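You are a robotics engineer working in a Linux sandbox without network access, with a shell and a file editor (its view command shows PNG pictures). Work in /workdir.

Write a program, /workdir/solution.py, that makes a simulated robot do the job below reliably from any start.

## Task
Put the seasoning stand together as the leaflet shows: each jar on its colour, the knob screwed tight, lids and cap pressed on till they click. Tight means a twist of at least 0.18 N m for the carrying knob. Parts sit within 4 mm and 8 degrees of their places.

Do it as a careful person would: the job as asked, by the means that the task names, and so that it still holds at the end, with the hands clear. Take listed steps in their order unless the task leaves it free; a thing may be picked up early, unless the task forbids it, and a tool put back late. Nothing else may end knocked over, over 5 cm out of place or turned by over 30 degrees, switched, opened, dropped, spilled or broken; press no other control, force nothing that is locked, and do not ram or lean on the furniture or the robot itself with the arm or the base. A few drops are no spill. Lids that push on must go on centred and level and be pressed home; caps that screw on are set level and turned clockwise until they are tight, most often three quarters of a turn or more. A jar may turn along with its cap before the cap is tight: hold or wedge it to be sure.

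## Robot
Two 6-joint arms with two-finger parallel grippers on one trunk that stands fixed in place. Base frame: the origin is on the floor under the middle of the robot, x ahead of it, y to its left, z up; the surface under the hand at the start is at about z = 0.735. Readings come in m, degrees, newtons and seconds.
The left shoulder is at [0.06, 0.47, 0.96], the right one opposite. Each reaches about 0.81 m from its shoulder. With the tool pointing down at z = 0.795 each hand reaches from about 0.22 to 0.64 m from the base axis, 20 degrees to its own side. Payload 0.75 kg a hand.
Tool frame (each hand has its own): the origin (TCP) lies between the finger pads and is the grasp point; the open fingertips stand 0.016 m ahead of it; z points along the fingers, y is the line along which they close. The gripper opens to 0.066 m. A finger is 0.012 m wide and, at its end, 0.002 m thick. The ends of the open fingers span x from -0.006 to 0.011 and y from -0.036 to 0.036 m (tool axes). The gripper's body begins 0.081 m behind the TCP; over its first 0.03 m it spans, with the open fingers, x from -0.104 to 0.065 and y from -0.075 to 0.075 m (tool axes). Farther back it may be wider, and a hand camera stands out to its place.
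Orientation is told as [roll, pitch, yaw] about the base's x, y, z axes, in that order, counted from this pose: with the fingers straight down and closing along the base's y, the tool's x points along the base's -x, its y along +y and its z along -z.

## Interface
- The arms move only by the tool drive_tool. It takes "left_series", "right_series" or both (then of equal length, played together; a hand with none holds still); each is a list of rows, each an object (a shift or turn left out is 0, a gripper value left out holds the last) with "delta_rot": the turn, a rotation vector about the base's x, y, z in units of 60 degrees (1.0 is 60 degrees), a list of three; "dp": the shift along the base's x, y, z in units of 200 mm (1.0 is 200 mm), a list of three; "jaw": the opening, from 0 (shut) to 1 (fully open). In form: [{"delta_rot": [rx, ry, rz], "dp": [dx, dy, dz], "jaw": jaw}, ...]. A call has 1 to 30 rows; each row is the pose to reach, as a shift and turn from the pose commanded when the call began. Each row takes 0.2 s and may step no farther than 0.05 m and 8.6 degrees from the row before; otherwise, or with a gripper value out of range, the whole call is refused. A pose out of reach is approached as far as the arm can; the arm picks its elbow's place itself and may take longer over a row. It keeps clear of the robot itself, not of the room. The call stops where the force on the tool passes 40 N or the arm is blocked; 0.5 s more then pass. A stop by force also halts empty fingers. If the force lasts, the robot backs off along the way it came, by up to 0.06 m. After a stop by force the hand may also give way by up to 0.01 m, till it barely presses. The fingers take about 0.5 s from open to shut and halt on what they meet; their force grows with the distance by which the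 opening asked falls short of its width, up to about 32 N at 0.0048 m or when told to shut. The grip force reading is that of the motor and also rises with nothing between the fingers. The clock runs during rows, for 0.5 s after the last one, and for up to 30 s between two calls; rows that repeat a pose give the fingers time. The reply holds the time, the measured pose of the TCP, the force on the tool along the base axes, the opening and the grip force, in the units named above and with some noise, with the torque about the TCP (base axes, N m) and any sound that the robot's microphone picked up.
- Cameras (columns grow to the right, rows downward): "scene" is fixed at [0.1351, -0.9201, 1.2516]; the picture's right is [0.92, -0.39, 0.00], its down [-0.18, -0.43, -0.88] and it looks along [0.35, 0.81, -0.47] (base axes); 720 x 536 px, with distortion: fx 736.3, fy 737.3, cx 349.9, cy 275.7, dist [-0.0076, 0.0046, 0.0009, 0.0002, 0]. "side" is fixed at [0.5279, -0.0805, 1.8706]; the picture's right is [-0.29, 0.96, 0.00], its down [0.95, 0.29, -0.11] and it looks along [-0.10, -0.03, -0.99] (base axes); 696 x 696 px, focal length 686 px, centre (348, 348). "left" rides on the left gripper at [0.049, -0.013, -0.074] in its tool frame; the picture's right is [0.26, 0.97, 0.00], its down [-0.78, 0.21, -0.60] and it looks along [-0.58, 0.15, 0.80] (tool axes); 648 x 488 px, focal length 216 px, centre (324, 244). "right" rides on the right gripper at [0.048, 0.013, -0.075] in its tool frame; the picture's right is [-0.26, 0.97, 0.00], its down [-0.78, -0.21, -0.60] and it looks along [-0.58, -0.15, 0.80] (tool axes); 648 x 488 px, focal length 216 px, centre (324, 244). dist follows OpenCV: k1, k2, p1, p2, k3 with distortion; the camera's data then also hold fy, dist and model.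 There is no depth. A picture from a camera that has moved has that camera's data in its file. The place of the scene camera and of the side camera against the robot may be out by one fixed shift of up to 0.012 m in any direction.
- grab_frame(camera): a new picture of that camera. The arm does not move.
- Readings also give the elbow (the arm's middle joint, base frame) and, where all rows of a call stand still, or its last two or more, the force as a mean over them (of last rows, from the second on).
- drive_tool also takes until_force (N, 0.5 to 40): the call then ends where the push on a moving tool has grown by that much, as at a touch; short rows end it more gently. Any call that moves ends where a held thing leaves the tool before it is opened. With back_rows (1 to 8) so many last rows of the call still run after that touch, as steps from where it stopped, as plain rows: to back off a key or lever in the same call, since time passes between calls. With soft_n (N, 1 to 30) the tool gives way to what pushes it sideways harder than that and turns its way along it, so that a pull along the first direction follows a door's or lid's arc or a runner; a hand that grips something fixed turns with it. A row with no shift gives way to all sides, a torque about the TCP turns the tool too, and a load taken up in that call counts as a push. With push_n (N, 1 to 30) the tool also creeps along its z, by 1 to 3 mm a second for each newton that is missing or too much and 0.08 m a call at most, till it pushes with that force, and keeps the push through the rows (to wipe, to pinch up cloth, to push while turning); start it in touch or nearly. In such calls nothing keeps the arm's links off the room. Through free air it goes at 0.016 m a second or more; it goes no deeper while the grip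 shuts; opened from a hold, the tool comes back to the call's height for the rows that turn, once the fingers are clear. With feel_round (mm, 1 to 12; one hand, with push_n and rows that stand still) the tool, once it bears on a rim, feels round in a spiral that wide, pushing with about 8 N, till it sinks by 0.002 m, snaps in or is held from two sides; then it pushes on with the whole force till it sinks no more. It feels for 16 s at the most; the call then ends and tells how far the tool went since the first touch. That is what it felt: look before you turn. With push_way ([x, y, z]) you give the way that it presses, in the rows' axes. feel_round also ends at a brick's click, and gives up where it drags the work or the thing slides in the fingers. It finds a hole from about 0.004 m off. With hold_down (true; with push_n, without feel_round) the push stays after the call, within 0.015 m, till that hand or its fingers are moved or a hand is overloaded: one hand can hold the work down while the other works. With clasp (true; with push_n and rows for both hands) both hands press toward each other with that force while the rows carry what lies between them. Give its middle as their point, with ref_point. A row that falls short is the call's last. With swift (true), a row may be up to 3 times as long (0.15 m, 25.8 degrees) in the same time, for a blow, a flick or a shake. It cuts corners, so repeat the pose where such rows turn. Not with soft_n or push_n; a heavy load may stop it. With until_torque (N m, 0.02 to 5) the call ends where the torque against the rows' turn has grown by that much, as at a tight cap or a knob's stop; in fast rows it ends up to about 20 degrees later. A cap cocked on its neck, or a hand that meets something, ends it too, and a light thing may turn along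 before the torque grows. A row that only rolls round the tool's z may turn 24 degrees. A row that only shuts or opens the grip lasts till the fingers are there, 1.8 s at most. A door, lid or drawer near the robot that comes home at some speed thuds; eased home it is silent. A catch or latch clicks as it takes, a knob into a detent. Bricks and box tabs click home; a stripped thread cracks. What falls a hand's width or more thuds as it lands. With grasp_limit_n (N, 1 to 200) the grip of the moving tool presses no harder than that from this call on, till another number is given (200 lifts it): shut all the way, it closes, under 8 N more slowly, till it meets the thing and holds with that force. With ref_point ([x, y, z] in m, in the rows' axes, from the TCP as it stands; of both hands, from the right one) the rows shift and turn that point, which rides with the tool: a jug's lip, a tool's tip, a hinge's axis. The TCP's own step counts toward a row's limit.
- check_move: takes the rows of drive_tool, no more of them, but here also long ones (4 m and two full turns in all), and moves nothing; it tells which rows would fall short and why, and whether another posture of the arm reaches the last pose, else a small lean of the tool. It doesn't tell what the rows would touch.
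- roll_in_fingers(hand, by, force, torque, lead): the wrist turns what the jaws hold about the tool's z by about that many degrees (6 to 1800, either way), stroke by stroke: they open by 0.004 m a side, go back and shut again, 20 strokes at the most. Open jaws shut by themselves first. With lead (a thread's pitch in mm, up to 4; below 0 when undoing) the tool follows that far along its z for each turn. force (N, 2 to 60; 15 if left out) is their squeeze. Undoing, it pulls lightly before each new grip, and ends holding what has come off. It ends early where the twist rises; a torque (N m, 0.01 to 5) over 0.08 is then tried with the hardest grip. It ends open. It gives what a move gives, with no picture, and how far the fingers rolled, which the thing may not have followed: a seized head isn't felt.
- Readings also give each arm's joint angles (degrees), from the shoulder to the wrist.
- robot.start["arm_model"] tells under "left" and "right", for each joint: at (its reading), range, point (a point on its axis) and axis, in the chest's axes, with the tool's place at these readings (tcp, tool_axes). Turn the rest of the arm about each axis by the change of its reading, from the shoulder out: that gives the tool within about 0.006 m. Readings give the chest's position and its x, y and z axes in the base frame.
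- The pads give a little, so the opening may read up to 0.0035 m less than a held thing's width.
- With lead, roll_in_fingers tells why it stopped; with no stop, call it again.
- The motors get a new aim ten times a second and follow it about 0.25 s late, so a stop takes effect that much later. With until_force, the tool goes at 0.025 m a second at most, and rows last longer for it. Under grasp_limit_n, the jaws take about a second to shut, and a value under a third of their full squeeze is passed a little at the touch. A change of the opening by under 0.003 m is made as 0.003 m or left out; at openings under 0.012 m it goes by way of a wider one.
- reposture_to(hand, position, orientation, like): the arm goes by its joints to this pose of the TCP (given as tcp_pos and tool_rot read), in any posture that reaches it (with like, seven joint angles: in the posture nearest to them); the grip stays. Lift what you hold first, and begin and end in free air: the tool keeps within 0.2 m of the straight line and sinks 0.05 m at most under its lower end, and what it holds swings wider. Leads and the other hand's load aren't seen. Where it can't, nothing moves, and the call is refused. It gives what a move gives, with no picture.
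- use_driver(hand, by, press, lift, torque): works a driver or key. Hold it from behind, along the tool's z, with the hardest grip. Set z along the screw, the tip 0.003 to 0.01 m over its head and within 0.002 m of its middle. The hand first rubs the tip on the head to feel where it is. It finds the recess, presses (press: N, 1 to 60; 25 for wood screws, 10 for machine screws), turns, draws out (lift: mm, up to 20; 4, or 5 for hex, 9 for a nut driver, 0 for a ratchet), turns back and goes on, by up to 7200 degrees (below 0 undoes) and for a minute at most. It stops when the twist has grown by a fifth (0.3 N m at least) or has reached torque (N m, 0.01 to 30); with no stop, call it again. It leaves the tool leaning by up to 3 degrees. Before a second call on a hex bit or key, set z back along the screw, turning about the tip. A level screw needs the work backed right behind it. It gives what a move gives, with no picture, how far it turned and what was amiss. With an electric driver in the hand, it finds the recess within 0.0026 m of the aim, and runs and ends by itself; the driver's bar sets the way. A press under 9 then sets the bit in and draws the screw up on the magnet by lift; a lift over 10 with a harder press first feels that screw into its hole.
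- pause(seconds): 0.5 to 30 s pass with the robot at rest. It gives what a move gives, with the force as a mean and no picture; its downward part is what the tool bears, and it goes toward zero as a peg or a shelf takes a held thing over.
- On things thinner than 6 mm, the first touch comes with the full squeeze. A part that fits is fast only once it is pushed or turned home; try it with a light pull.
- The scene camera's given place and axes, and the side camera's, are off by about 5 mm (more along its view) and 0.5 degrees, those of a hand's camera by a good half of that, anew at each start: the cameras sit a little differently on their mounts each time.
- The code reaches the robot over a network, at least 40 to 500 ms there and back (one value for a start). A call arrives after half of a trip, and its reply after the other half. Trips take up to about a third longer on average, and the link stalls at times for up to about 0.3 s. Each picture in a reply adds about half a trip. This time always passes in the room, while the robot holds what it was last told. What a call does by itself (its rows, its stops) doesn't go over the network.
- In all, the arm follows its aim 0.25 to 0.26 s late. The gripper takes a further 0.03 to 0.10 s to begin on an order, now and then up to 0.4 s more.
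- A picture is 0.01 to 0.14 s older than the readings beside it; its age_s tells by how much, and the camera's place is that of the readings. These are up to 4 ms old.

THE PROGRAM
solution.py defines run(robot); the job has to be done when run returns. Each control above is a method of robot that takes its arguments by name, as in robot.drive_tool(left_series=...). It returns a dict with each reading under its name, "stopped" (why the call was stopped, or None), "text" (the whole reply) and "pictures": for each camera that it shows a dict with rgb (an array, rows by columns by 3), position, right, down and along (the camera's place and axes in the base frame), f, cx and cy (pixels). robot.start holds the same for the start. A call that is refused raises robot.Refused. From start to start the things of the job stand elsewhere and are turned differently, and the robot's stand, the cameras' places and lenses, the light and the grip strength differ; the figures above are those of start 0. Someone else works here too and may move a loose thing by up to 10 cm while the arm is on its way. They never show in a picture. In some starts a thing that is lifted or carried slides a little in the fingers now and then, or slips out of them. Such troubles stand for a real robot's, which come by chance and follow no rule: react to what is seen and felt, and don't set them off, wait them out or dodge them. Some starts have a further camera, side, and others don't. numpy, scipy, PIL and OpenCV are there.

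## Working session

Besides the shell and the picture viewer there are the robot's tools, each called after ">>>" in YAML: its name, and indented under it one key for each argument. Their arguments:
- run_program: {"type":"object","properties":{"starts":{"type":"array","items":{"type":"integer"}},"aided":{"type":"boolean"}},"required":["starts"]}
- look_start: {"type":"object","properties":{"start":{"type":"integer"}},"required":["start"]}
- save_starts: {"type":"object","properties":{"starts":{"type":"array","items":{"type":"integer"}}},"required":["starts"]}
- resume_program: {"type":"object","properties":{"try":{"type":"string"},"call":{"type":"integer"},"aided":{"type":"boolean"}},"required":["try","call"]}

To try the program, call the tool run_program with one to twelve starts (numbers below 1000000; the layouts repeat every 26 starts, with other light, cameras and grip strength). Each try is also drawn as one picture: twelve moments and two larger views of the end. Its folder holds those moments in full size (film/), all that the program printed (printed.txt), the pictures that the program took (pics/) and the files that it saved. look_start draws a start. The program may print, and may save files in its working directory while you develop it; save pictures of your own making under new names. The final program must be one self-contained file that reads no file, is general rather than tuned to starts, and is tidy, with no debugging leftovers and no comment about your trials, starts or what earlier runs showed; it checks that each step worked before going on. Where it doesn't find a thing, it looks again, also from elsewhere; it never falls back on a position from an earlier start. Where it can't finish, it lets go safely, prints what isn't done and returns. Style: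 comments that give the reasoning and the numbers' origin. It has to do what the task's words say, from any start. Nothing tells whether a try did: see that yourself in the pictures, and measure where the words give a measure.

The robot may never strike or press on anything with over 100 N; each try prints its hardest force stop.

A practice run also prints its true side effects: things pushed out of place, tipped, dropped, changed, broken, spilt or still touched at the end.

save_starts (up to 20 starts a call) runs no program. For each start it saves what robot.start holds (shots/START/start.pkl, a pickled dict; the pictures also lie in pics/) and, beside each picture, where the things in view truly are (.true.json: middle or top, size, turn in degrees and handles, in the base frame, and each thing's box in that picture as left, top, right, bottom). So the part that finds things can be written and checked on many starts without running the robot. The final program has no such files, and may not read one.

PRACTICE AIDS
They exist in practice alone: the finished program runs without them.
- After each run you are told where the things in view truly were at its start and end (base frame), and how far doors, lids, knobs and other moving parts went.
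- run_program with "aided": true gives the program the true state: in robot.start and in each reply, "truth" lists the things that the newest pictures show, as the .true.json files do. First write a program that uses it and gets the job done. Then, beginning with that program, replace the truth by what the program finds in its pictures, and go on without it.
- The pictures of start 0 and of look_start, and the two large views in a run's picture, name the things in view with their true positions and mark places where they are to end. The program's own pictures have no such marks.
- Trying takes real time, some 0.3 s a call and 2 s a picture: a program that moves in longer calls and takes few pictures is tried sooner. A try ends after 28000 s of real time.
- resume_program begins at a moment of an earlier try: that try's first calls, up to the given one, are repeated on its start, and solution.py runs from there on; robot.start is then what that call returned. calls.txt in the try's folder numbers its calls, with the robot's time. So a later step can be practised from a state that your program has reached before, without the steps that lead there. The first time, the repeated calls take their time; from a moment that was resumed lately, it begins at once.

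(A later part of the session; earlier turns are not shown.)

```bash
cd /workdir && ls && wc -l src/*.py && cat src/a_geom.py src/b_parts.py
```

```text
E.pkl
V.pkl
V2.pkl
VS0.pkl
__pycache__
an1.py
an10.py
an11.py
an12.py
an13.py
an14.py
an2.py
an3.py
an4.py
an5.py
an6.py
an7.py
an8.py
an9.py
ba.py
ba2.py
ba3.py
ba4.py
body2.pkl
cal1.py
crop.py
dev.py
e1.py
e2.py
ed.py
ev.sh
exp.py
f1.py
f2.py
f3.py
f4.py
f5.py
fl.py
kin.py
lg.sh
lib0.py
m1.py
m2.py
mk.sh
mont.py
o1.txt
o2.txt
pic.py
pics
plot.py
q1.py
q10.py
q11.py
q12.py
q13.py
q14.py
q2.py
q3.py
q4.py
q5.py
q6.py
q7.py
q8.py
q9.py
raw.py
rp.py
runs
shots
solution.py
src
src_bak1
src_bak2
src_bak3
start0
t1.py
t2.py
t3.py
t4.py
t5.py
t6.py
t7.py
t8.py
v
x1.py
x2.py
x3.py
x4.py
x5.py
x6.py
x7.py
x8.py
xlib.py
zdev.py
zlog.py
   240 src/a_geom.py
   114 src/b_parts.py
   196 src/c_see.py
   250 src/d_arm.py
   221 src/e_world.py
   131 src/f_plan.py
   228 src/g_grip.py
   230 src/h_hand.py
    90 src/i_screw.py
   262 src/j_find.py
   187 src/k_job.py
  2149 total
import itertools
from collections import namedtuple
from contextlib import contextmanager
from functools import cached_property, lru_cache

import cv2
import numpy as np
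from scipy import ndimage
from scipy.spatial import ConvexHull
from scipy.spatial.transform import Rotation

MM = 0.001
DEG = np.pi / 180
UP = np.array([0.0, 0.0, 1.0])


# ---------------------------------------------------------------- poses (4 x 4 matrices)

def frame(rot=np.eye(3), pos=(0, 0, 0)):
    """A pose, or a stack of poses."""
    pose = np.zeros(np.broadcast_shapes(np.shape(rot)[:-2], np.shape(pos)[:-1]) + (4, 4))
    pose[..., :3, :3], pose[..., :3, 3], pose[..., 3, 3] = rot, pos, 1
    return pose


def shift(x=0.0, y=0.0, z=0.0):
    return frame(pos=[x, y, z])


def inverse(pose):
    back = np.swapaxes(pose[..., :3, :3], -1, -2)
    return frame(back, -(back @ pose[..., :3, 3:])[..., 0])


def apply(pose, points):
    moved = np.asarray(points) @ np.swapaxes(pose[..., :3, :3], -1, -2)
    return moved + (pose[..., None, :3, 3] if np.ndim(points) > 1 else pose[..., :3, 3])


def unit(v):
    return v / (np.linalg.norm(v, axis=-1, keepdims=True) + 1e-12)


def turn(vector):
    return cv2.Rodrigues(np.asarray(vector, float))[0]


def turn_of(rot):
    return Rotation.from_matrix(rot).as_rotvec()


def spin(angles, i, j):
    rots = np.zeros(np.shape(angles) + (3, 3)) + np.eye(3)
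    rots[..., i, i] = rots[..., j, j] = np.cos(angles)
    rots[..., j, i] = np.sin(angles)
    rots[..., i, j] = -np.sin(angles)
    return rots


def rot_y(angles):
    return spin(angles, 2, 0)


def rot_z(angles):
    return spin(angles, 0, 1)


def wrap(a):
    return (a + np.pi) % (2 * np.pi) - np.pi


def angle_between(a, b):
    return np.arctan2(np.linalg.norm(np.cross(a, b)), np.dot(a, b))


def swing(a, b):
    """The shortest rotation that takes direction a to direction b."""
    return turn(unit(np.cross(a, b) + [1e-9, 0, 0]) * angle_between(a, b))


def nudge(step, pivot):
    """The motion that turns by step[3:] about a pivot and shifts it by step[:3]."""
    rot = turn(step[3:])
    return frame(rot, pivot + step[:3] - rot @ pivot)


def difference(goal, pose):
    """Shift of the origin and rotation vector that take pose to goal."""
    return np.r_[goal[:3, 3] - pose[:3, 3], turn_of(goal[:3, :3] @ pose[:3, :3].T)]


def spread(shifts, turns, axes=np.eye(3)):
    """A 6 x 6 covariance from standard deviations along and about the given axes."""
    root = np.kron(np.eye(2), axes) * np.r_[np.ones(3) * shifts, np.ones(3) * turns]
    return root @ root.T


def carry(old, new):
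    """The matrix that takes a small motion told about one pivot to the same motion about another."""
    matrix = np.eye(6)
    matrix[:3, 3:] = np.cross(np.eye(3), new - old).T
    return matrix


# ---------------------------------------------------------------- shapes
# Each shape can tell its edges (for the cameras), which lines of sight it blocks, and how far
# points are from it (for keeping clear). Edges are rows of point and step to the next point.

EDGE_STEP = 1.0 * MM


def circle(x, y, z, radius):
    count = max(16, int(2 * np.pi * radius / EDGE_STEP))
    a = np.arange(count) * 2 * np.pi / count
    step = 2 * np.pi * radius / count
    return np.c_[x + radius * np.cos(a), y + radius * np.sin(a), z + 0 * a,
                 -step * np.sin(a), step * np.cos(a), 0 * a]


def line(a, b):
    a, b = np.asarray(a, float), np.asarray(b, float)
    count = max(2, int(np.linalg.norm(b - a) / EDGE_STEP))
    return np.c_[a + np.outer(np.arange(count) + 0.5, b - a) / count, np.tile((b - a) / count, (count, 1))]


def z_span(points, ray, low, high):
    """The stretch of each ray (0 at the point, 1 at the eye) that lies between two heights."""
    rise = np.where(np.abs(ray[:, 2]) < 1e-9, 1e-9, ray[:, 2])
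    a, b = (low - points[:, 2]) / rise, (high - points[:, 2]) / rise
    return np.maximum(np.minimum(a, b), 0), np.minimum(np.maximum(a, b), 1)


class Lathe:
    """A turned solid, from its profile of (radius, height) in mm, and the rings that show on it."""

    def __init__(self, profile, rings, centre=(0, 0)):
        self.profile = np.array(profile, float) * MM
        self.rings = np.vstack([np.zeros((0, 6))] + [circle(0, 0, z * MM, r * MM) for r, z in rings])
        self.centre = np.r_[centre, 0] * MM
        self.bands = [(a, b) for a, b in zip(self.profile, self.profile[1:]) if b[1] > a[1]]

    def edges(self, eye):
        eye = eye - self.centre
        found, away, bearing = [self.rings], np.hypot(eye[0], eye[1]), np.arctan2(eye[1], eye[0])
        for (r0, z0), (r1, z1) in self.bands:
            cosine = (r0 + (r1 - r0) * (eye[2] - z0) / (z1 - z0)) / max(away, 1e-6)
            if abs(cosine) < 1:
                for a in bearing + np.arccos(cosine) * np.array([-1, 1]):
                    c, s = np.cos(a), np.sin(a)
                    found.append(line([r0 * c, r0 * s, z0], [r1 * c, r1 * s, z1]))
        return np.vstack(found) + np.r_[self.centre, 0, 0, 0]

    def blocks(self, points, eye, skin):
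        points, ray = points - self.centre, eye - points
        hit = np.zeros(len(points), bool)
        for (r0, z0), (r1, z1) in self.bands:
            t0, t1 = z_span(points, ray, z0 + 0.1 * MM, z1 - 0.1 * MM)
            slope = (r1 - r0) / (z1 - z0)
            radius, growth = r0 + skin + slope * (points[:, 2] - z0), slope * ray[:, 2]
            a = ray[:, 0] ** 2 + ray[:, 1] ** 2 - growth ** 2
            b = points[:, 0] * ray[:, 0] + points[:, 1] * ray[:, 1] - radius * growth
            c = points[:, 0] ** 2 + points[:, 1] ** 2 - radius ** 2
            for t in (t0, t1, np.clip(-b / np.where(a > 1e-12, a, 1e-12), t0, t1)):
                hit |= (t0 < t1) & (a * t * t + 2 * b * t + c < 0)
        return hit

    def distance(self, points):
        points = points - self.centre
        r, z = np.hypot(points[..., 0], points[..., 1]), points[..., 2]
        best = np.inf
        for (r0, z0), (r1, z1) in self.bands:
            side = r - np.interp(z, [z0, z1], [r0, r1])
            end = np.maximum(z0 - z, z - z1)
            best = np.minimum(best, np.where((side > 0) & (end > 0), np.hypot(side, end), np.maximum(side, end)))
        return best

    def skin(self):
        """Points on the surface."""
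        heights = [(r, z) for (r0, z0), (r1, z1) in self.bands
                   for r, z in np.linspace([r0, z0], [r1, z1], 2 + int((z1 - z0) / (12 * MM)))]
        a = np.arange(12) * np.pi / 6
        return np.vstack([np.c_[r * np.cos(a), r * np.sin(a), z + 0 * a] for r, z in heights]) + self.centre


class Slab:
    """A board (lowest and highest corner, mm) with round holes (x, y, radius, height of the floor)."""

    def __init__(self, low, high, holes=(), discs=(), foot=True):
        self.low, self.high = np.array(low, float) * MM, np.array(high, float) * MM
        self.holes = np.array(holes, float).reshape(-1, 4) * MM
        (x0, y0, z0), (x1, y1, z1) = self.low, self.high
        corners = [(x0, y0), (x1, y0), (x1, y1), (x0, y1), (x0, y0)]
        found = [line([*a, z], [*b, z]) for a, b in zip(corners, corners[1:]) for z in (z1, z0)[:1 + foot]]
        found += [circle(x, y, z, r) for x, y, r, floor in self.holes for z in (z1, floor)]
        found += [circle(*np.array([x, y, z, r]) * MM) for x, y, r, z in discs]
        self.lines = np.vstack(found)

    def edges(self, eye):
        return self.lines

    def blocks(self, points, eye, skin):
        ray = eye - points
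        ray = np.where(np.abs(ray) < 1e-9, 1e-9, ray)
        grow = np.array([skin, skin, -0.1 * MM])
        a, b = (self.low - grow - points) / ray, (self.high + grow - points) / ray
        t0, t1 = np.maximum(np.minimum(a, b).max(1), 0), np.minimum(np.maximum(a, b).min(1), 1)
        hit = t0 < t1
        enter, leave = points + t0[:, None] * ray, points + t1[:, None] * ray
        for x, y, r, floor in self.holes:
            hit &= ~((np.hypot(*(enter[:, :2] - [x, y]).T) < r - skin) & (enter[:, 2] > floor - 0.5 * MM)
                     & (np.hypot(*(leave[:, :2] - [x, y]).T) < r - skin))
        return hit

    def distance(self, points):
        beyond = np.maximum(self.low - points, points - self.high)
        best = np.linalg.norm(np.maximum(beyond, 0), axis=-1) + np.minimum(beyond.max(-1), 0)
        for x, y, r, floor in self.holes:
            inside = r - np.hypot(points[..., 0] - x, points[..., 1] - y)
            best = np.maximum(best, np.minimum(inside, points[..., 2] - floor) if floor > self.low[2] else inside)
        return best

    def skin(self):
        return np.vstack([self.lines[::12, :3], self.low, self.high])


class Hull:
    """A convex piece of the gripper, from its corners in mm."""

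    def __init__(self, corners):
        self.corners = np.array(corners, float) * MM
        self.faces = np.unique(ConvexHull(self.corners).equations.round(7), axis=0)

    def blocks(self, points, eye, skin):
        outside = points @ self.faces[:, :3].T + self.faces[:, 3] - skin
        rate = (eye - points) @ self.faces[:, :3].T
        t = -outside / np.where(np.abs(rate) < 1e-12, 1e-12, rate)
        return np.where(rate < 0, t, 0).max(1).clip(0) < np.where(rate >= 0, t, 1).min(1).clip(None, 1)

    def distance(self, points):
        return (points @ self.faces[:, :3].T + self.faces[:, 3]).max(-1)


# ---------------------------------------------------------------- the kit and the gripper
# Sizes are in mm, measured on the parts. A turned part has its origin in the middle of its foot.
# The bench (the mat and what is fixed round it) has its origin on the mat, where the base is laid out.

MAT_TOP, TABLE_TOP = 0.745, 0.735
CORNERS = [(-1, -1), (-1, 1), (1, -1), (1, 1)]
WELLS = {name: (35 * sx, 56 * sy) for name, (sx, sy) in zip(("sugar", "chilli", "pickle", "peanut"), CORNERS)}
SPOON_HOLES = [(35 * sx, 108 * sy) for sx, sy in CORNERS]
POT_HOLE = (-46, 0)
COLLARS = [(-37, 254.7 + 60 * k) for k in (-1, 0, 1, 2)]
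RAILS = (112.9, 284.7, 16)
BASE_TOP, FLOOR, PLATE_FOOT, PLATE_TOP, STUD_TOP = 19.5, 10, 49.5, 54.5, 67.2


class Wire:
    """Edges with nothing behind them."""

    def __init__(self, rows):
        self.rows = np.vstack(rows)

    def edges(self, eye):
        return self.rows

    def blocks(self, points, eye, skin):
        return np.zeros(len(points), bool)


def drum(radius, low, high, bore=0):
    return Lathe([(radius, low), (radius, high)], [(r, z) for r in (radius, bore) if r for z in (low, high)])


class Kind:
    """What a camera sees of a part, what it is to keep clear of, and its height."""

    def __init__(self, seen, solid=None, height=0):
        self.seen, self.solid, self.height = seen, solid or seen, height * MM
        self.skin = np.vstack([shape.skin() for shape in self.solid])
        self.boxes = [(shape.skin().min(0), shape.skin().max(0)) for shape in self.solid]
        self.middle = (self.skin.min(0) + self.skin.max(0)) / 2
        self.reach = np.linalg.norm(self.skin - self.middle, axis=1).max()


FIXED = [Slab([-86.9, -416.3, -10], [195, 418.7, 0], foot=False)] + [
    Lathe([(12, 0), (12, 15.5)], [(12, 0), (12, 15.5)], at) for at in COLLARS]
# Also to be kept clear of: the mat's rim, the leaning leaflet (in two steps), the wall at the table's left end.
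BENCH = Kind(FIXED + [Wire([line([0.195, -0.4, 0.0145], [0.195, 0.4, 0.0145])])],
             FIXED + [Slab([195, -416, -10], [207, 418, 14.5]), Slab([228, -310, -10], [420, 130, 100]),
                      Slab([265, -310, 100], [420, 130, 300]), Slab([-115, 590, -10], [400, 800, 700])])
BASE = Kind([Slab([-70, -125, 0], [70, 125, BASE_TOP],
                  [(*at, 25.7, FLOOR) for at in WELLS.values()] + [(*at, 6.7, FLOOR) for at in SPOON_HOLES]
                  + [(*POT_HOLE, 13.75, FLOOR)], [(*at, 18.9, FLOOR) for at in WELLS.values()]),
             Lathe([(3, BASE_TOP), (3, STUD_TOP)], [(3, STUD_TOP)])], height=BASE_TOP)
PLATE = Kind([Slab([-70, -125, 0], [70, 125, 5], [(*at, 26.5, 0) for at in WELLS.values()]
                   + [(*at, 7.6, 0) for at in SPOON_HOLES] + [(*POT_HOLE, 14.6, 0), (0, 0, 3.5, 0)])], height=5)
SPACER = Kind([drum(11, 0, 30, 3.5)], height=30)
KNOB = Kind([Lathe([(10.9, 0), (10.9, 18), (7.8, 30), (7.8, 64), (16.8, 69.5), (16.8, 86.2), (14.2, 90)],
                   [(10.9, 0), (10.9, 18), (16.8, 69.5), (16.8, 86.2), (14.2, 90)])], height=90)
# The glass hardly shows, so a jar is measured by its contents.
JAR = Kind([drum(22.5, 4.2, 55)], [drum(25, 0, 70)], height=70)
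NECK = Lathe([(25, 55), (25, 58), (23.7, 60), (23.7, 70)], [(23.7, 70)])
LID = Kind([Lathe([(28, 0), (28, 9.6), (7.1, 9.6), (7.1, 23), (1, 25)], [(28, 9.6), (7.1, 9.6), (7.1, 23)])], height=25)
POT = Kind([Lathe([(12.75, 0), (12.75, 60.3), (11.35, 60.3), (11.35, 68.5)],
                  [(12.75, 0), (12.75, 60.3), (11.35, 68.5)])], height=70)
CAP = Kind([Lathe([(15, 0), (15, 17), (13, 19)], [(15, 0), (15, 17), (13, 19)])], height=19)
BOWL = Wire([[[-3 * MM, 12.9 * MM * np.cos(a), (86.5 + 17.2 * np.sin(a)) * MM, 0, -MM * np.sin(a), MM * np.cos(a)]
              for a in np.linspace(-1, np.pi + 1, 80)]])
SPOON = Kind([Lathe([(6, 0), (6, 69)], [(6, 0)]), BOWL],
             [drum(6, 0, 70), Slab([-4.5, -9, 70], [4.5, 9, 104]), Slab([-4.5, -13, 77], [4.5, 13, 97])], height=104)

# A finger's cross-sections in the tool frame: z, lowest and highest x, and how far its inner and
# outer face lie outside half the opening.
FINGER = np.array([[15.4, -1.5, 8.4, 0, 1.8], [-38.6, -21, 19.3, 5.5, 26.1],
                   [-50, -26, 31, 6.6, 30], [-78, -26, 26, 0, 30]])
# Balls (x, y, z, radius) round the rail, the hand camera, the block opposite it, and the wrist.
BODY = np.array([(x, y, -95, 14) for x in (-10, 10) for y in range(-63, 64, 18)]
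                + [(x, y, -84, 15) for x in (32, 50) for y in (-14, 14)]
                + [(x, y, -120, 22) for x in (-87, -62, -35) for y in (-8, 8)]
                + [(0, 0, z, 40) for z in (-128, -160, -200)], float)
GRIP_POINT = np.array([3, 0, 9]) * MM  # in the tool frame: the middle of the flat ends of the fingers


def finger_corners(sections, width, side):
    return [(x, side * (width / 2 / MM + y), z) for z, x0, x1, y0, y1 in sections for x in (x0, x1) for y in (y0, y1)]


def finger_hulls(width):
    return [Hull(finger_corners(FINGER[k:k + n], width, side)) for k, n in ((0, 2), (1, 3)) for side in (-1, 1)]


def finger_edges(width):
    """The sharp edges of both fingers; they show the camera where it sits on the hand."""
    def at(x, z, out=0.0):
        return np.array([x, width / 2 / MM + 0.52 + 0.102 * (10 - z) + out, z]) * MM
    near, far, notch = at(8.4, 15.4), at(-1.5, 15.4), at(2.23, -2.22)
    rows = np.vstack([line(near, far), line(far, at(-26.5, -54)), line(near, at(20, -42)),
                      line(at(8.4, 15.4, 1.74), at(19.3, -38.6, 20.6)), line(notch, at(-17.1, -56.2)),
                      line(notch, at(11.7, -48.8)), line(at(-17.1, -56.2), at(15, -56.2))])
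    return Wire([rows, rows * [1, -1, 1, 1, -1, 1]])


def hand_balls(width):
    """Points on the fingers and balls round the rest of the hand (x, y, z, radius in m).

    The farther from the fingertips, the more each is grown: the hand's tilt is less sure than its place.
    """
    heights = np.array([15.4, 12, 8, 4, 0, -5, -11, -18, -25, -32, -39, -50, -62, -75])
    sections = np.array([np.interp(-heights, -FINGER[:, 0], column) for column in FINGER.T]).T
    middles = [(z, (x0 + x1) / 2, (x0 + x1) / 2, y0, y1) for z, x0, x1, y0, y1 in sections]
    points = np.unique([p for side in (-1, 1) for p in finger_corners([*sections, *middles], width, side)], axis=0)
    balls = np.vstack([np.c_[points, np.zeros(len(points))], BODY])
    balls[:, 3] += 0.022 * (15.4 - balls[:, 2])
    return balls * MM
```

```bash
cd /workdir && cat src/d_arm.py src/f_plan.py
```

```text
# ---------------------------------------------------------------- the arms
# Link lengths follow from robot.start["arm_model"]. Joint angles are counted alike for both arms:
# the tool's axes are Rz(q1) Ry(q2 + q3) Rz(q4) Ry(q5) Rz(q6).

SHOULDERS = {"left": np.array([0.06, 0.47, 0.96]), "right": np.array([0.06, -0.47, 0.96])}
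UPPER_ARM, CRANK, FOREARM, HAND = 0.30594, np.arctan2(0.06, 0.3), 0.3, 0.1997
# Inside the joints' ranges, short of the straight elbow and the straight wrist, where small
# shifts of the tool take large turns of the joints.
LOWEST = np.array([-150, -95, 20, -82, 7, -162]) * DEG
HIGHEST = np.array([150, 69, 148, 82, 121, 162]) * DEG
# A joint that sticks breaks away only for a step of this size; sliding, it lands about this far off.
LEAST_STEP = np.array([0.18, 0.12, 0.2, 0.1, 0.1, 0.15]) * DEG
LANDING = np.array([0.09, 0.15, 0.2, 0.0, 0.0, 0.0]) * DEG
GIVE = 1 / np.array([120, 245, 280, 57, 100, 15])  # how far each joint yields, in rad per N m
FINGERS_DOWN = np.diag([-1.0, 1, -1])
FULLY_OPEN = 0.066


def links(side, q):
    """The tool's pose, and a point on each joint's axis and its direction; q may be a stack."""
    waist = rot_z(q[..., 0])
    fore = waist @ rot_y(q[..., 1] + q[..., 2])
    rolled = fore @ rot_z(q[..., 3])
    tool = rolled @ rot_y(q[..., 4]) @ rot_z(q[..., 5])
    elbow = SHOULDERS[side] + UPPER_ARM * (waist @ rot_y(q[..., 1] + CRANK))[..., 2]
    wrist, shoulder = elbow + FOREARM * fore[..., 2], SHOULDERS[side] + 0 * elbow
    return (frame(tool, wrist + HAND * tool[..., 2]), np.stack([shoulder, shoulder, elbow, wrist, wrist, wrist], -2),
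            np.stack([waist[..., 2], waist[..., 1], waist[..., 1], fore[..., 2], rolled[..., 1], tool[..., 2]], -2))


def forward(side, q):
    return links(side, q)[0]


def jacobian(side, q):
    tool, points, axes = links(side, q)
    return np.c_[np.cross(axes, tool[:3, 3] - points), axes].T


def backward(side, poses):
    """The joint angles (elbow up) for a pose or a stack of them; the elbow is straight where it is too far."""
    way = poses[..., :3, 3] - HAND * poses[..., :3, 2] - SHOULDERS[side]
    cosine = (((way ** 2).sum(-1) - UPPER_ARM ** 2 - FOREARM ** 2) / (2 * UPPER_ARM * FOREARM)).clip(-1, 1)
    bend, waist = np.arccos(cosine), np.arctan2(way[..., 1], way[..., 0])
    lean = (np.arctan2(np.hypot(way[..., 0], way[..., 1]), way[..., 2])
            - np.arctan2(FOREARM * np.sin(bend), UPPER_ARM + FOREARM * cosine))
    m = np.swapaxes(rot_z(waist) @ rot_y(lean + bend), -1, -2) @ poses[..., :3, :3]
    return np.stack([waist, lean - CRANK, bend + CRANK, np.arctan2(m[..., 1, 2], m[..., 0, 2]),
                     np.arccos(m[..., 2, 2].clip(-1, 1)), np.arctan2(m[..., 2, 1], -m[..., 2, 0])], -1)


def leeway(q):
    """How far the joint nearest to its limit is from it."""
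    return np.minimum(q - LOWEST, HIGHEST - q).min(-1)


def off_trunk(side, q):
    """How far the hand stays from the trunk's top front edge, which the robot won't let it touch."""
    balls = np.vstack([BODY, [(0, y, z, 22) for y in (-40, 40) for z in (-15, -55)]]) * MM
    beyond = apply(forward(side, q), balls[:, :3])[..., ::2] - [0.175, 0.825]
    return (np.linalg.norm(beyond.clip(0), axis=-1) + beyond.max(-1).clip(None, 0) - balls[:, 3]).min(-1)


def pointing(position, bearing, tilt, roll=0.0):
    """A tool pose with the fingers tilted from straight down toward a bearing."""
    return frame(rot_z(bearing) @ rot_y(np.pi - tilt) @ rot_z(roll), position)


class Drive:
    """The pose that an arm is commanded to, and how far its joints stay behind that (a Kalman filter).

    Rows count from the commanded pose, which the readings don't tell. So that is estimated too, along
    with the load, each joint's sag per metre of lever, a remainder, and its friction as a multiple of the usual.
    """
    POSE, LOAD, REST = slice(0, 6), 6, np.arange(13, 19)

    def __init__(self, side, q):
        self.side = side
        self.state = np.r_[np.zeros(7), np.array([0, 2.5, 1.5, 0.3, 0.8, 0]) * DEG, np.zeros(6), np.ones(6)]
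        self.cov = np.diag(np.r_[np.zeros(7), [0.7 * DEG] * 6, [0.15 * DEG] * 6, [0.2] * 6] ** 2)
        self.restart(q)

    def slack(self, q):
        """How far friction makes a sliding joint trail its aim as a rule; at the shoulder it grows with the reach."""
        reach = np.linalg.norm((forward(self.side, q)[:3, 3] - SHOULDERS[self.side])[:2])
        return np.array([0.26, 0.1 + 1.4 * reach, 0.38, 0.05, 0.07, 0.19]) * DEG

    def rates(self, q, ways):
        lever = jacobian(self.side, q)[2]
        return np.c_[np.zeros((6, 6)), GIVE * lever, np.diag(lever), np.eye(6), np.diag(ways * self.slack(q))]

    def lead(self, q, ways=0):
        """How far ahead to aim joints that slide these ways (+1, -1, or 0 to stay)."""
        return self.rates(q, ways) @ self.state

    def by_pose(self, q):
        """How the joints turn for a shift along the base's axes and a turn about the tool's."""
        axes = np.eye(6)
        axes[3:, 3:] = forward(self.side, q)[:3, :3]
        return np.linalg.solve(jacobian(self.side, q), axes)

    def restart(self, q):
        """After a stop the robot holds on where it is, with an aim anywhere within the joints' play."""
        self.pose = forward(self.side, q + self.lead(q))
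        root = np.linalg.inv(self.by_pose(q)) * np.array([0.5, 0.8, 0.6, 1.2, 0.8, 1.2]) * DEG
        self.cov[self.POSE], self.cov[:, self.POSE] = 0, 0
        self.cov[self.POSE, self.POSE] = root @ root.T

    def weigh(self, newtons):
        self.cov[self.LOAD], self.cov[:, self.LOAD] = 0, 0
        self.state[self.LOAD], self.cov[self.LOAD, self.LOAD] = newtons, newtons ** 2

    def learn(self, q, moved, ways):
        """Take in where the joints landed in free air. One that stuck has more friction than it was given."""
        slid = np.abs(moved) > 0.07 * DEG
        ways = np.where(slid & ((ways == 0) | (np.abs(moved).max() < 2 * DEG)), np.sign(moved), ways)
        self.cov[self.REST, self.REST] += (0.005 * np.linalg.norm(moved) + 0.02 * DEG) ** 2
        rates = self.rates(q, ways)
        surprise = backward(self.side, self.pose) - q + 0.15 * DEG * ways * ~slid * (LANDING > 0) - rates @ self.state
        rates[:, self.POSE] = -self.by_pose(q)
        link = self.cov @ rates.T
        scatter = rates @ link + np.diag((0.2 * DEG + (ways == 0) * self.slack(q)) ** 2)
        if surprise @ np.linalg.solve(scatter, surprise) > 50:  # something is in the way
            self.cov[self.POSE, self.POSE] += spread(1 * MM, 0.3 * DEG)
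            return
        gain = link @ np.linalg.inv(scatter)
        step = gain @ surprise
        self.cov = self.cov - gain @ link.T
        self.cov = (self.cov + self.cov.T) / 2
        self.pose = frame(self.pose[:3, :3] @ turn(step[3:6]), self.pose[:3, 3] + step[:3])
        self.state[6:] += step[6:]


class Arm:
    """One arm: its readings, its aim, and how its true pose differs from the readings."""
    # The errors: joint offsets, joint gains, sag of three joints, a part that changes with the
    # posture, the shoulder's shift and turn, and the tool's shift.
    DOUBT = np.r_[[3.5 * DEG] * 6, [0.012] * 6, [0.7 * DEG] * 3, [0.25 * DEG] * 6, [4 * MM] * 3, [0.4 * DEG] * 3,
                  [2 * MM] * 3]
    LOCAL = slice(15, 21)

    def __init__(self, robot, side):
        self.robot, self.side = robot, side
        self.errors, self.clicks = np.zeros(len(self.DOUBT)), 0
        self.read(robot.start)
        self.drive, self.opening, self.held, self.looked_from = Drive(side, self.q), FULLY_OPEN, None, self.q

    def read(self, reply):
        side = self.side
        rot = Rotation.from_euler("xyz", reply[side + "_tool_rot"], degrees=True).as_matrix() @ FINGERS_DOWN
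        q = np.array(reply[side + "_joint angles"])[[0, 1, 3, 4, 5, 6]] * DEG
        self.q = q * [-1, 1, 1, -1, 1, -1] if side == "left" else q
        self.refine(frame(rot, reply[side + "_tcp_pos"]), 0.06 * DEG)
        self.width, self.force = reply[side + "_gripper_width"], np.array(reply[side + "_wrist_force"])
        self.reply = reply
        self.clicks += any(sound in str(reply.get("heard")) for sound in ("snap", "click"))

    def refine(self, pose, turn_doubt):
        """Joint readings are good to 0.05 degrees only; the tool's pose, good to 0.15 mm, sharpens them."""
        rates = jacobian(self.side, self.q) * 0.05 * DEG
        gain = rates.T @ np.linalg.inv(rates @ rates.T + spread(0.15 * MM, turn_doubt))
        self.q = self.q + 0.05 * DEG * gain @ difference(pose, forward(self.side, self.q))

    @staticmethod
    def joint_terms(q):
        """How each of the first 21 errors turns each joint."""
        terms, joints = np.zeros(q.shape + (21,)), np.arange(6)
        terms[..., joints, joints] = terms[..., joints, joints + 15] = 1
        terms[..., joints, joints + 6] = q - [0, 0.4, 1, 0, 1.2, 0]
        terms[..., [1, 2, 4], [12, 13, 14]] = np.sin(np.cumsum(q[..., [1, 2, 4]], -1) + [CRANK, 0, 0])
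        return terms

    def true_pose(self, q=None):
        q = self.q if q is None else q
        return (nudge(self.errors[21:27], SHOULDERS[self.side])
                @ forward(self.side, q + self.joint_terms(q) @ self.errors[:21]) @ shift(*self.errors[27:]))

    def true_rates(self, pivot):
        """How each error shifts and turns the tool, told about a pivot."""
        terms, pose = self.joint_terms(self.q), self.true_pose()
        by_joints = jacobian(self.side, self.q + terms @ self.errors[:21]) @ terms
        return np.c_[carry(pose[:3, 3], pivot) @ by_joints, carry(SHOULDERS[self.side], pivot),
                     np.vstack([pose[:3, :3], np.zeros((3, 3))])]

    def joints_for(self, poses):
        """The readings at which the tool truly has a pose, or each of a stack of poses."""
        q = backward(self.side, inverse(nudge(self.errors[21:27], SHOULDERS[self.side])) @ poses
                     @ shift(*-self.errors[27:]))
        read = q
        for _ in range(3):
            read = q - self.joint_terms(read) @ self.errors[:21]
        return read

    def send(self, aims, **options):
        """Send the motors through a list of poses. Gives why the robot stopped, or None."""
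        poses = [self.drive.pose]
        for aim in aims:  # a row may be 50 mm and 8.6 degrees long
            start, step = poses[-1], difference(aim, poses[-1])
            count = int(max(np.linalg.norm(step[:3]) / (48 * MM), np.linalg.norm(step[3:]) / (8.3 * DEG))) + 1
            poses += [nudge(step * k / count, start[:3, 3]) @ start for k in range(1, count + 1)]
        for first in range(0, len(poses) - 1, 30):
            part = poses[first + 1:first + 31]
            steps = [difference(pose, poses[first]) for pose in part]
            rows = [{"dp": (step[:3] / 0.2).tolist(), "delta_rot": (step[3:] / (60 * DEG)).tolist(),
                     "jaw": float(self.opening / FULLY_OPEN)} for step in steps]
            self.read(self.robot.drive_tool(**{self.side + "_series": rows}, **options))
            self.drive.pose = part[-1]
            if self.reply["stopped"] or "out of reach" in self.reply["text"]:
                self.drive.restart(self.q)
                return self.reply["stopped"] or "out of reach"
        return None

    def follow(self, path, touching=False, **options):
        """Take the joints through a list of postures, each aimed ahead by its sag and, if it is to move, its friction."""
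        was, turned_at, ways, aims = self.q, self.q, np.zeros(6), []
        for q in path:
            gone = q - turned_at
            fresh = (np.abs(gone) > 0.6 * LEAST_STEP) | (gone * ways > 0)
            ways, turned_at = np.where(fresh, np.sign(gone), ways), np.where(fresh, q, turned_at)
            aims.append(turned_at + self.drive.lead(q, ways))
        stopped = self.send(forward(self.side, np.array(aims)), **options)
        if not stopped and not touching:
            self.drive.learn(self.q, self.q - was, ways)
        return stopped

    def yielding(self, q, point, force):
        """How far past a posture the joints have to aim to bring a force to bear at a point of the tool frame.

        Simply aiming the tool deeper would push sideways too, for the arm is much softer in some directions.
        """
        tool = forward(self.side, q)
        return GIVE * ((carry(tool[:3, 3], apply(tool, point)) @ jacobian(self.side, q))[:3].T @ force)

    def push(self, q, point, force, rows=3):
        past = self.yielding(q, point, force)
        aim = q + self.drive.lead(q, np.tanh(past / (0.2 * DEG))) + past
        return self.send(forward(self.side, np.linspace(backward(self.side, self.drive.pose), aim, rows + 1)[1:]))

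    def feel(self, reach):
        """Have the robot push down lightly and circle, so many mm wide, till what it holds sinks into an opening."""
        deeper = forward(self.side, self.joints_for(shift(0, 0, -5 * MM) @ self.true_pose()))
        way = unit(difference(deeper, forward(self.side, self.q))[:3])
        self.send([self.drive.pose] * 2, push_n=8, feel_round=reach, push_way=way.tolist())
        self.drive.restart(self.q)

    def grip(self, opening, **options):
        self.opening = float(np.clip(opening, 0, FULLY_OPEN))
        return self.send([self.drive.pose] * 2, **options)


# ---------------------------------------------------------------- keeping clear and choosing grips

FAR = 30 * MM  # clearances are told up to this
OVER_ALL = MAT_TOP + 100 * MM  # higher than any loose part, wherever someone may have put it


def distance_to(kind, pose, points):
    """How far points are from a part."""
    local, found = apply(inverse(pose), points), np.full(len(points), 1.0)
    for shape, (low, high) in zip(kind.solid, kind.boxes):
        near = np.flatnonzero(((local > low - 2 * FAR) & (local < high + 2 * FAR)).all(1))
        if len(near):
            found[near] = np.minimum(found[near], shape.distance(local[near]))
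    return found


def clearance(world, poses, balls, skip=()):
    """For each of a stack of poses, how far the balls that ride with it stay from the table and the parts."""
    points = apply(poses, balls[:, :3])
    flat = points.reshape(-1, 3)
    found = flat[:, 2] - TABLE_TOP
    low, high = flat.min(0) - 2 * FAR, flat.max(0) + 2 * FAR
    for thing in world.known():
        middle = thing.middle
        if thing not in skip and np.linalg.norm(middle - middle.clip(low, high)) < thing.kind.reach:
            found = np.minimum(found, distance_to(thing.kind, thing.pose, flat))
    return np.minimum((found.reshape(points.shape[:-1]) - balls[:, 3]).min(-1), FAR)


def load_balls(thing, place):
    points = apply(place, thing.kind.skin)
    return np.c_[points, np.zeros(len(points))]


def timed(side, corners, pace=30 * MM):
    """Rows along straight stretches between postures, starting and ending gently."""
    fine = np.vstack([np.linspace(a, b, 25)[:-1] for a, b in zip(corners, corners[1:])] + [corners[-1]])
    poses = forward(side, fine)
    turns = Rotation.from_matrix(poses[1:, :3, :3] @ np.swapaxes(poses[:-1, :3, :3], 1, 2)).magnitude()
    # A row may turn by 8.6 degrees; 6.5 leaves room for the lead that friction takes.
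    steps = np.maximum(np.linalg.norm(np.diff(poses[:, :3, 3], axis=0), axis=1) / pace, turns / (6.5 * DEG))
    run = np.r_[0, np.cumsum(steps + 1e-9)]
    count = int(np.ceil(run[-1] + 1.2))
    speeds = np.minimum(np.minimum(np.arange(count), np.arange(count)[::-1]) * 0.6 + 0.4, 1)
    marks = np.cumsum(speeds) / speeds.sum() * run[-1]
    return np.array([np.interp(marks, run, joint) for joint in fine.T]).T


def raised(arm, q, height):
    """A posture swung up about the shoulder till the tool is at that height; it never runs out of reach."""
    q = q.copy()
    for _ in range(3):
        position = arm.true_pose(q)[:3, 3]
        swung = max(height - position[2], 0) / np.linalg.norm((position - SHOULDERS[arm.side])[:2])
        q[1] -= swung
        q[4] = min(q[4] + swung * np.cos(q[3]), HIGHEST[4])
    return q


def route(world, arm, goal):
    """The corners of the lowest way to a posture that keeps the hand and its load clear of everything."""
    balls = hand_balls(max(arm.width, arm.opening))
    if arm.held:
        balls = np.vstack([balls, load_balls(arm.held, arm.held.place)])
    ends = arm.true_pose(np.array([arm.q, goal]))
    tight, options, lowest = clearance(world, ends, balls, [arm.held]), [], ends[:, 2, 3].min()
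    if np.linalg.norm(ends[0, :2, 3] - ends[1, :2, 3]) > 60 * MM:
        lowest = max(lowest, OVER_ALL + (ends[:, None, 2, 3] - apply(ends, balls[:, :3])[..., 2] + balls[:, 3]).max())
    for rise in np.array([0, 15, 40, 70, 100, 140, 180]) * MM:
        corners = [arm.q, *(raised(arm, q, lowest + rise) for q in (arm.q, goal)), goal]
        path = timed(arm.side, corners, 12 * MM)
        poses = arm.true_pose(path)
        # The arm trails its aim by up to 15 mm on the way; near the ends it is slow and may come nearer.
        wanted = np.minimum(20 * MM, (tight + 0.25 * np.linalg.norm(poses[:, None, :3, 3] - ends[:, :3, 3], axis=2)).min(1))
        short = (wanted - np.minimum(clearance(world, poses, balls, [arm.held]), off_trunk(arm.side, path) + 5 * MM)).max()
        if short < 1.5 * MM:
            return corners
        options.append((short, rise, corners))
    return min(options, key=lambda option: option[:2])[2]


def travel(world, arm, pose):
    """Go to a true pose through free air."""
    return arm.follow(timed(arm.side, route(world, arm, arm.joints_for(pose))))


def glide(arm, *corners, pace=8 * MM, **options):
    """Go through true poses in straight lines."""
    poses = [arm.true_pose()]
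    for corner in corners:
        start, step = poses[-1], difference(corner, poses[-1])
        count = int(max(np.linalg.norm(step[:3]) / pace, np.linalg.norm(step[3:]) / (4 * DEG))) + 1
        poses += [nudge(step * k / count, start[:3, 3]) @ start for k in range(1, count + 1)]
    return arm.follow(arm.joints_for(np.array(poses[1:])), **options)


def miss_at(arm, pose, point):
    """How a point of the tool frame, and the tool's axes, are off from where a true pose would have them."""
    now = arm.true_pose()
    return np.r_[apply(pose, point) - apply(now, point), difference(pose, now)[3:]]


def inch(arm, pose, point, within, pace=6 * MM, **options):
    """One small move that brings a point of the tool frame to its place, as near as friction lets it.

    The three big joints move in jumps, so they stay put where the wrist can make up for them.
    """
    scale, now = np.r_[np.ones(3) * within, [1.0 * DEG] * 3], arm.true_pose()
    miss = miss_at(arm, pose, point) / scale
    rates = carry(now[:3, 3], apply(now, point)) @ jacobian(arm.side, arm.q) / scale[:, None]
    choices = []
    for used in itertools.product((0, 1), repeat=3):
        free = np.r_[used, 1, 1, 1]
        step = np.linalg.lstsq(rates * free, miss, rcond=1e-6)[0] * free
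        if (np.abs(step) >= LEAST_STEP * free)[:3].all():
            choices.append((((miss - rates @ step) ** 2).sum() + ((rates * LANDING * free) ** 2).sum(), used, step))
    step = min(choices)[2]
    count = int(max(np.linalg.norm(miss[:3] * scale[:3]) / pace, np.abs(step).max() / (3 * DEG))) + 1
    return arm.follow([arm.q + step * k / count for k in range(1, count + 1)], **options)


def settle(arm, pose, point=GRIP_POINT, within=1.2 * MM, tries=6, **options):
    """Creep up on a pose till a point of the tool frame is within so much (x, y, z) of its place."""
    for left in range(tries, -1, -1):
        miss = miss_at(arm, pose, point)
        if (np.abs(miss[:3]) < within).all() and np.linalg.norm(miss[3:]) < 1.6 * DEG:
            return True
        if not left or inch(arm, pose, point, within, **options):
            return False
```

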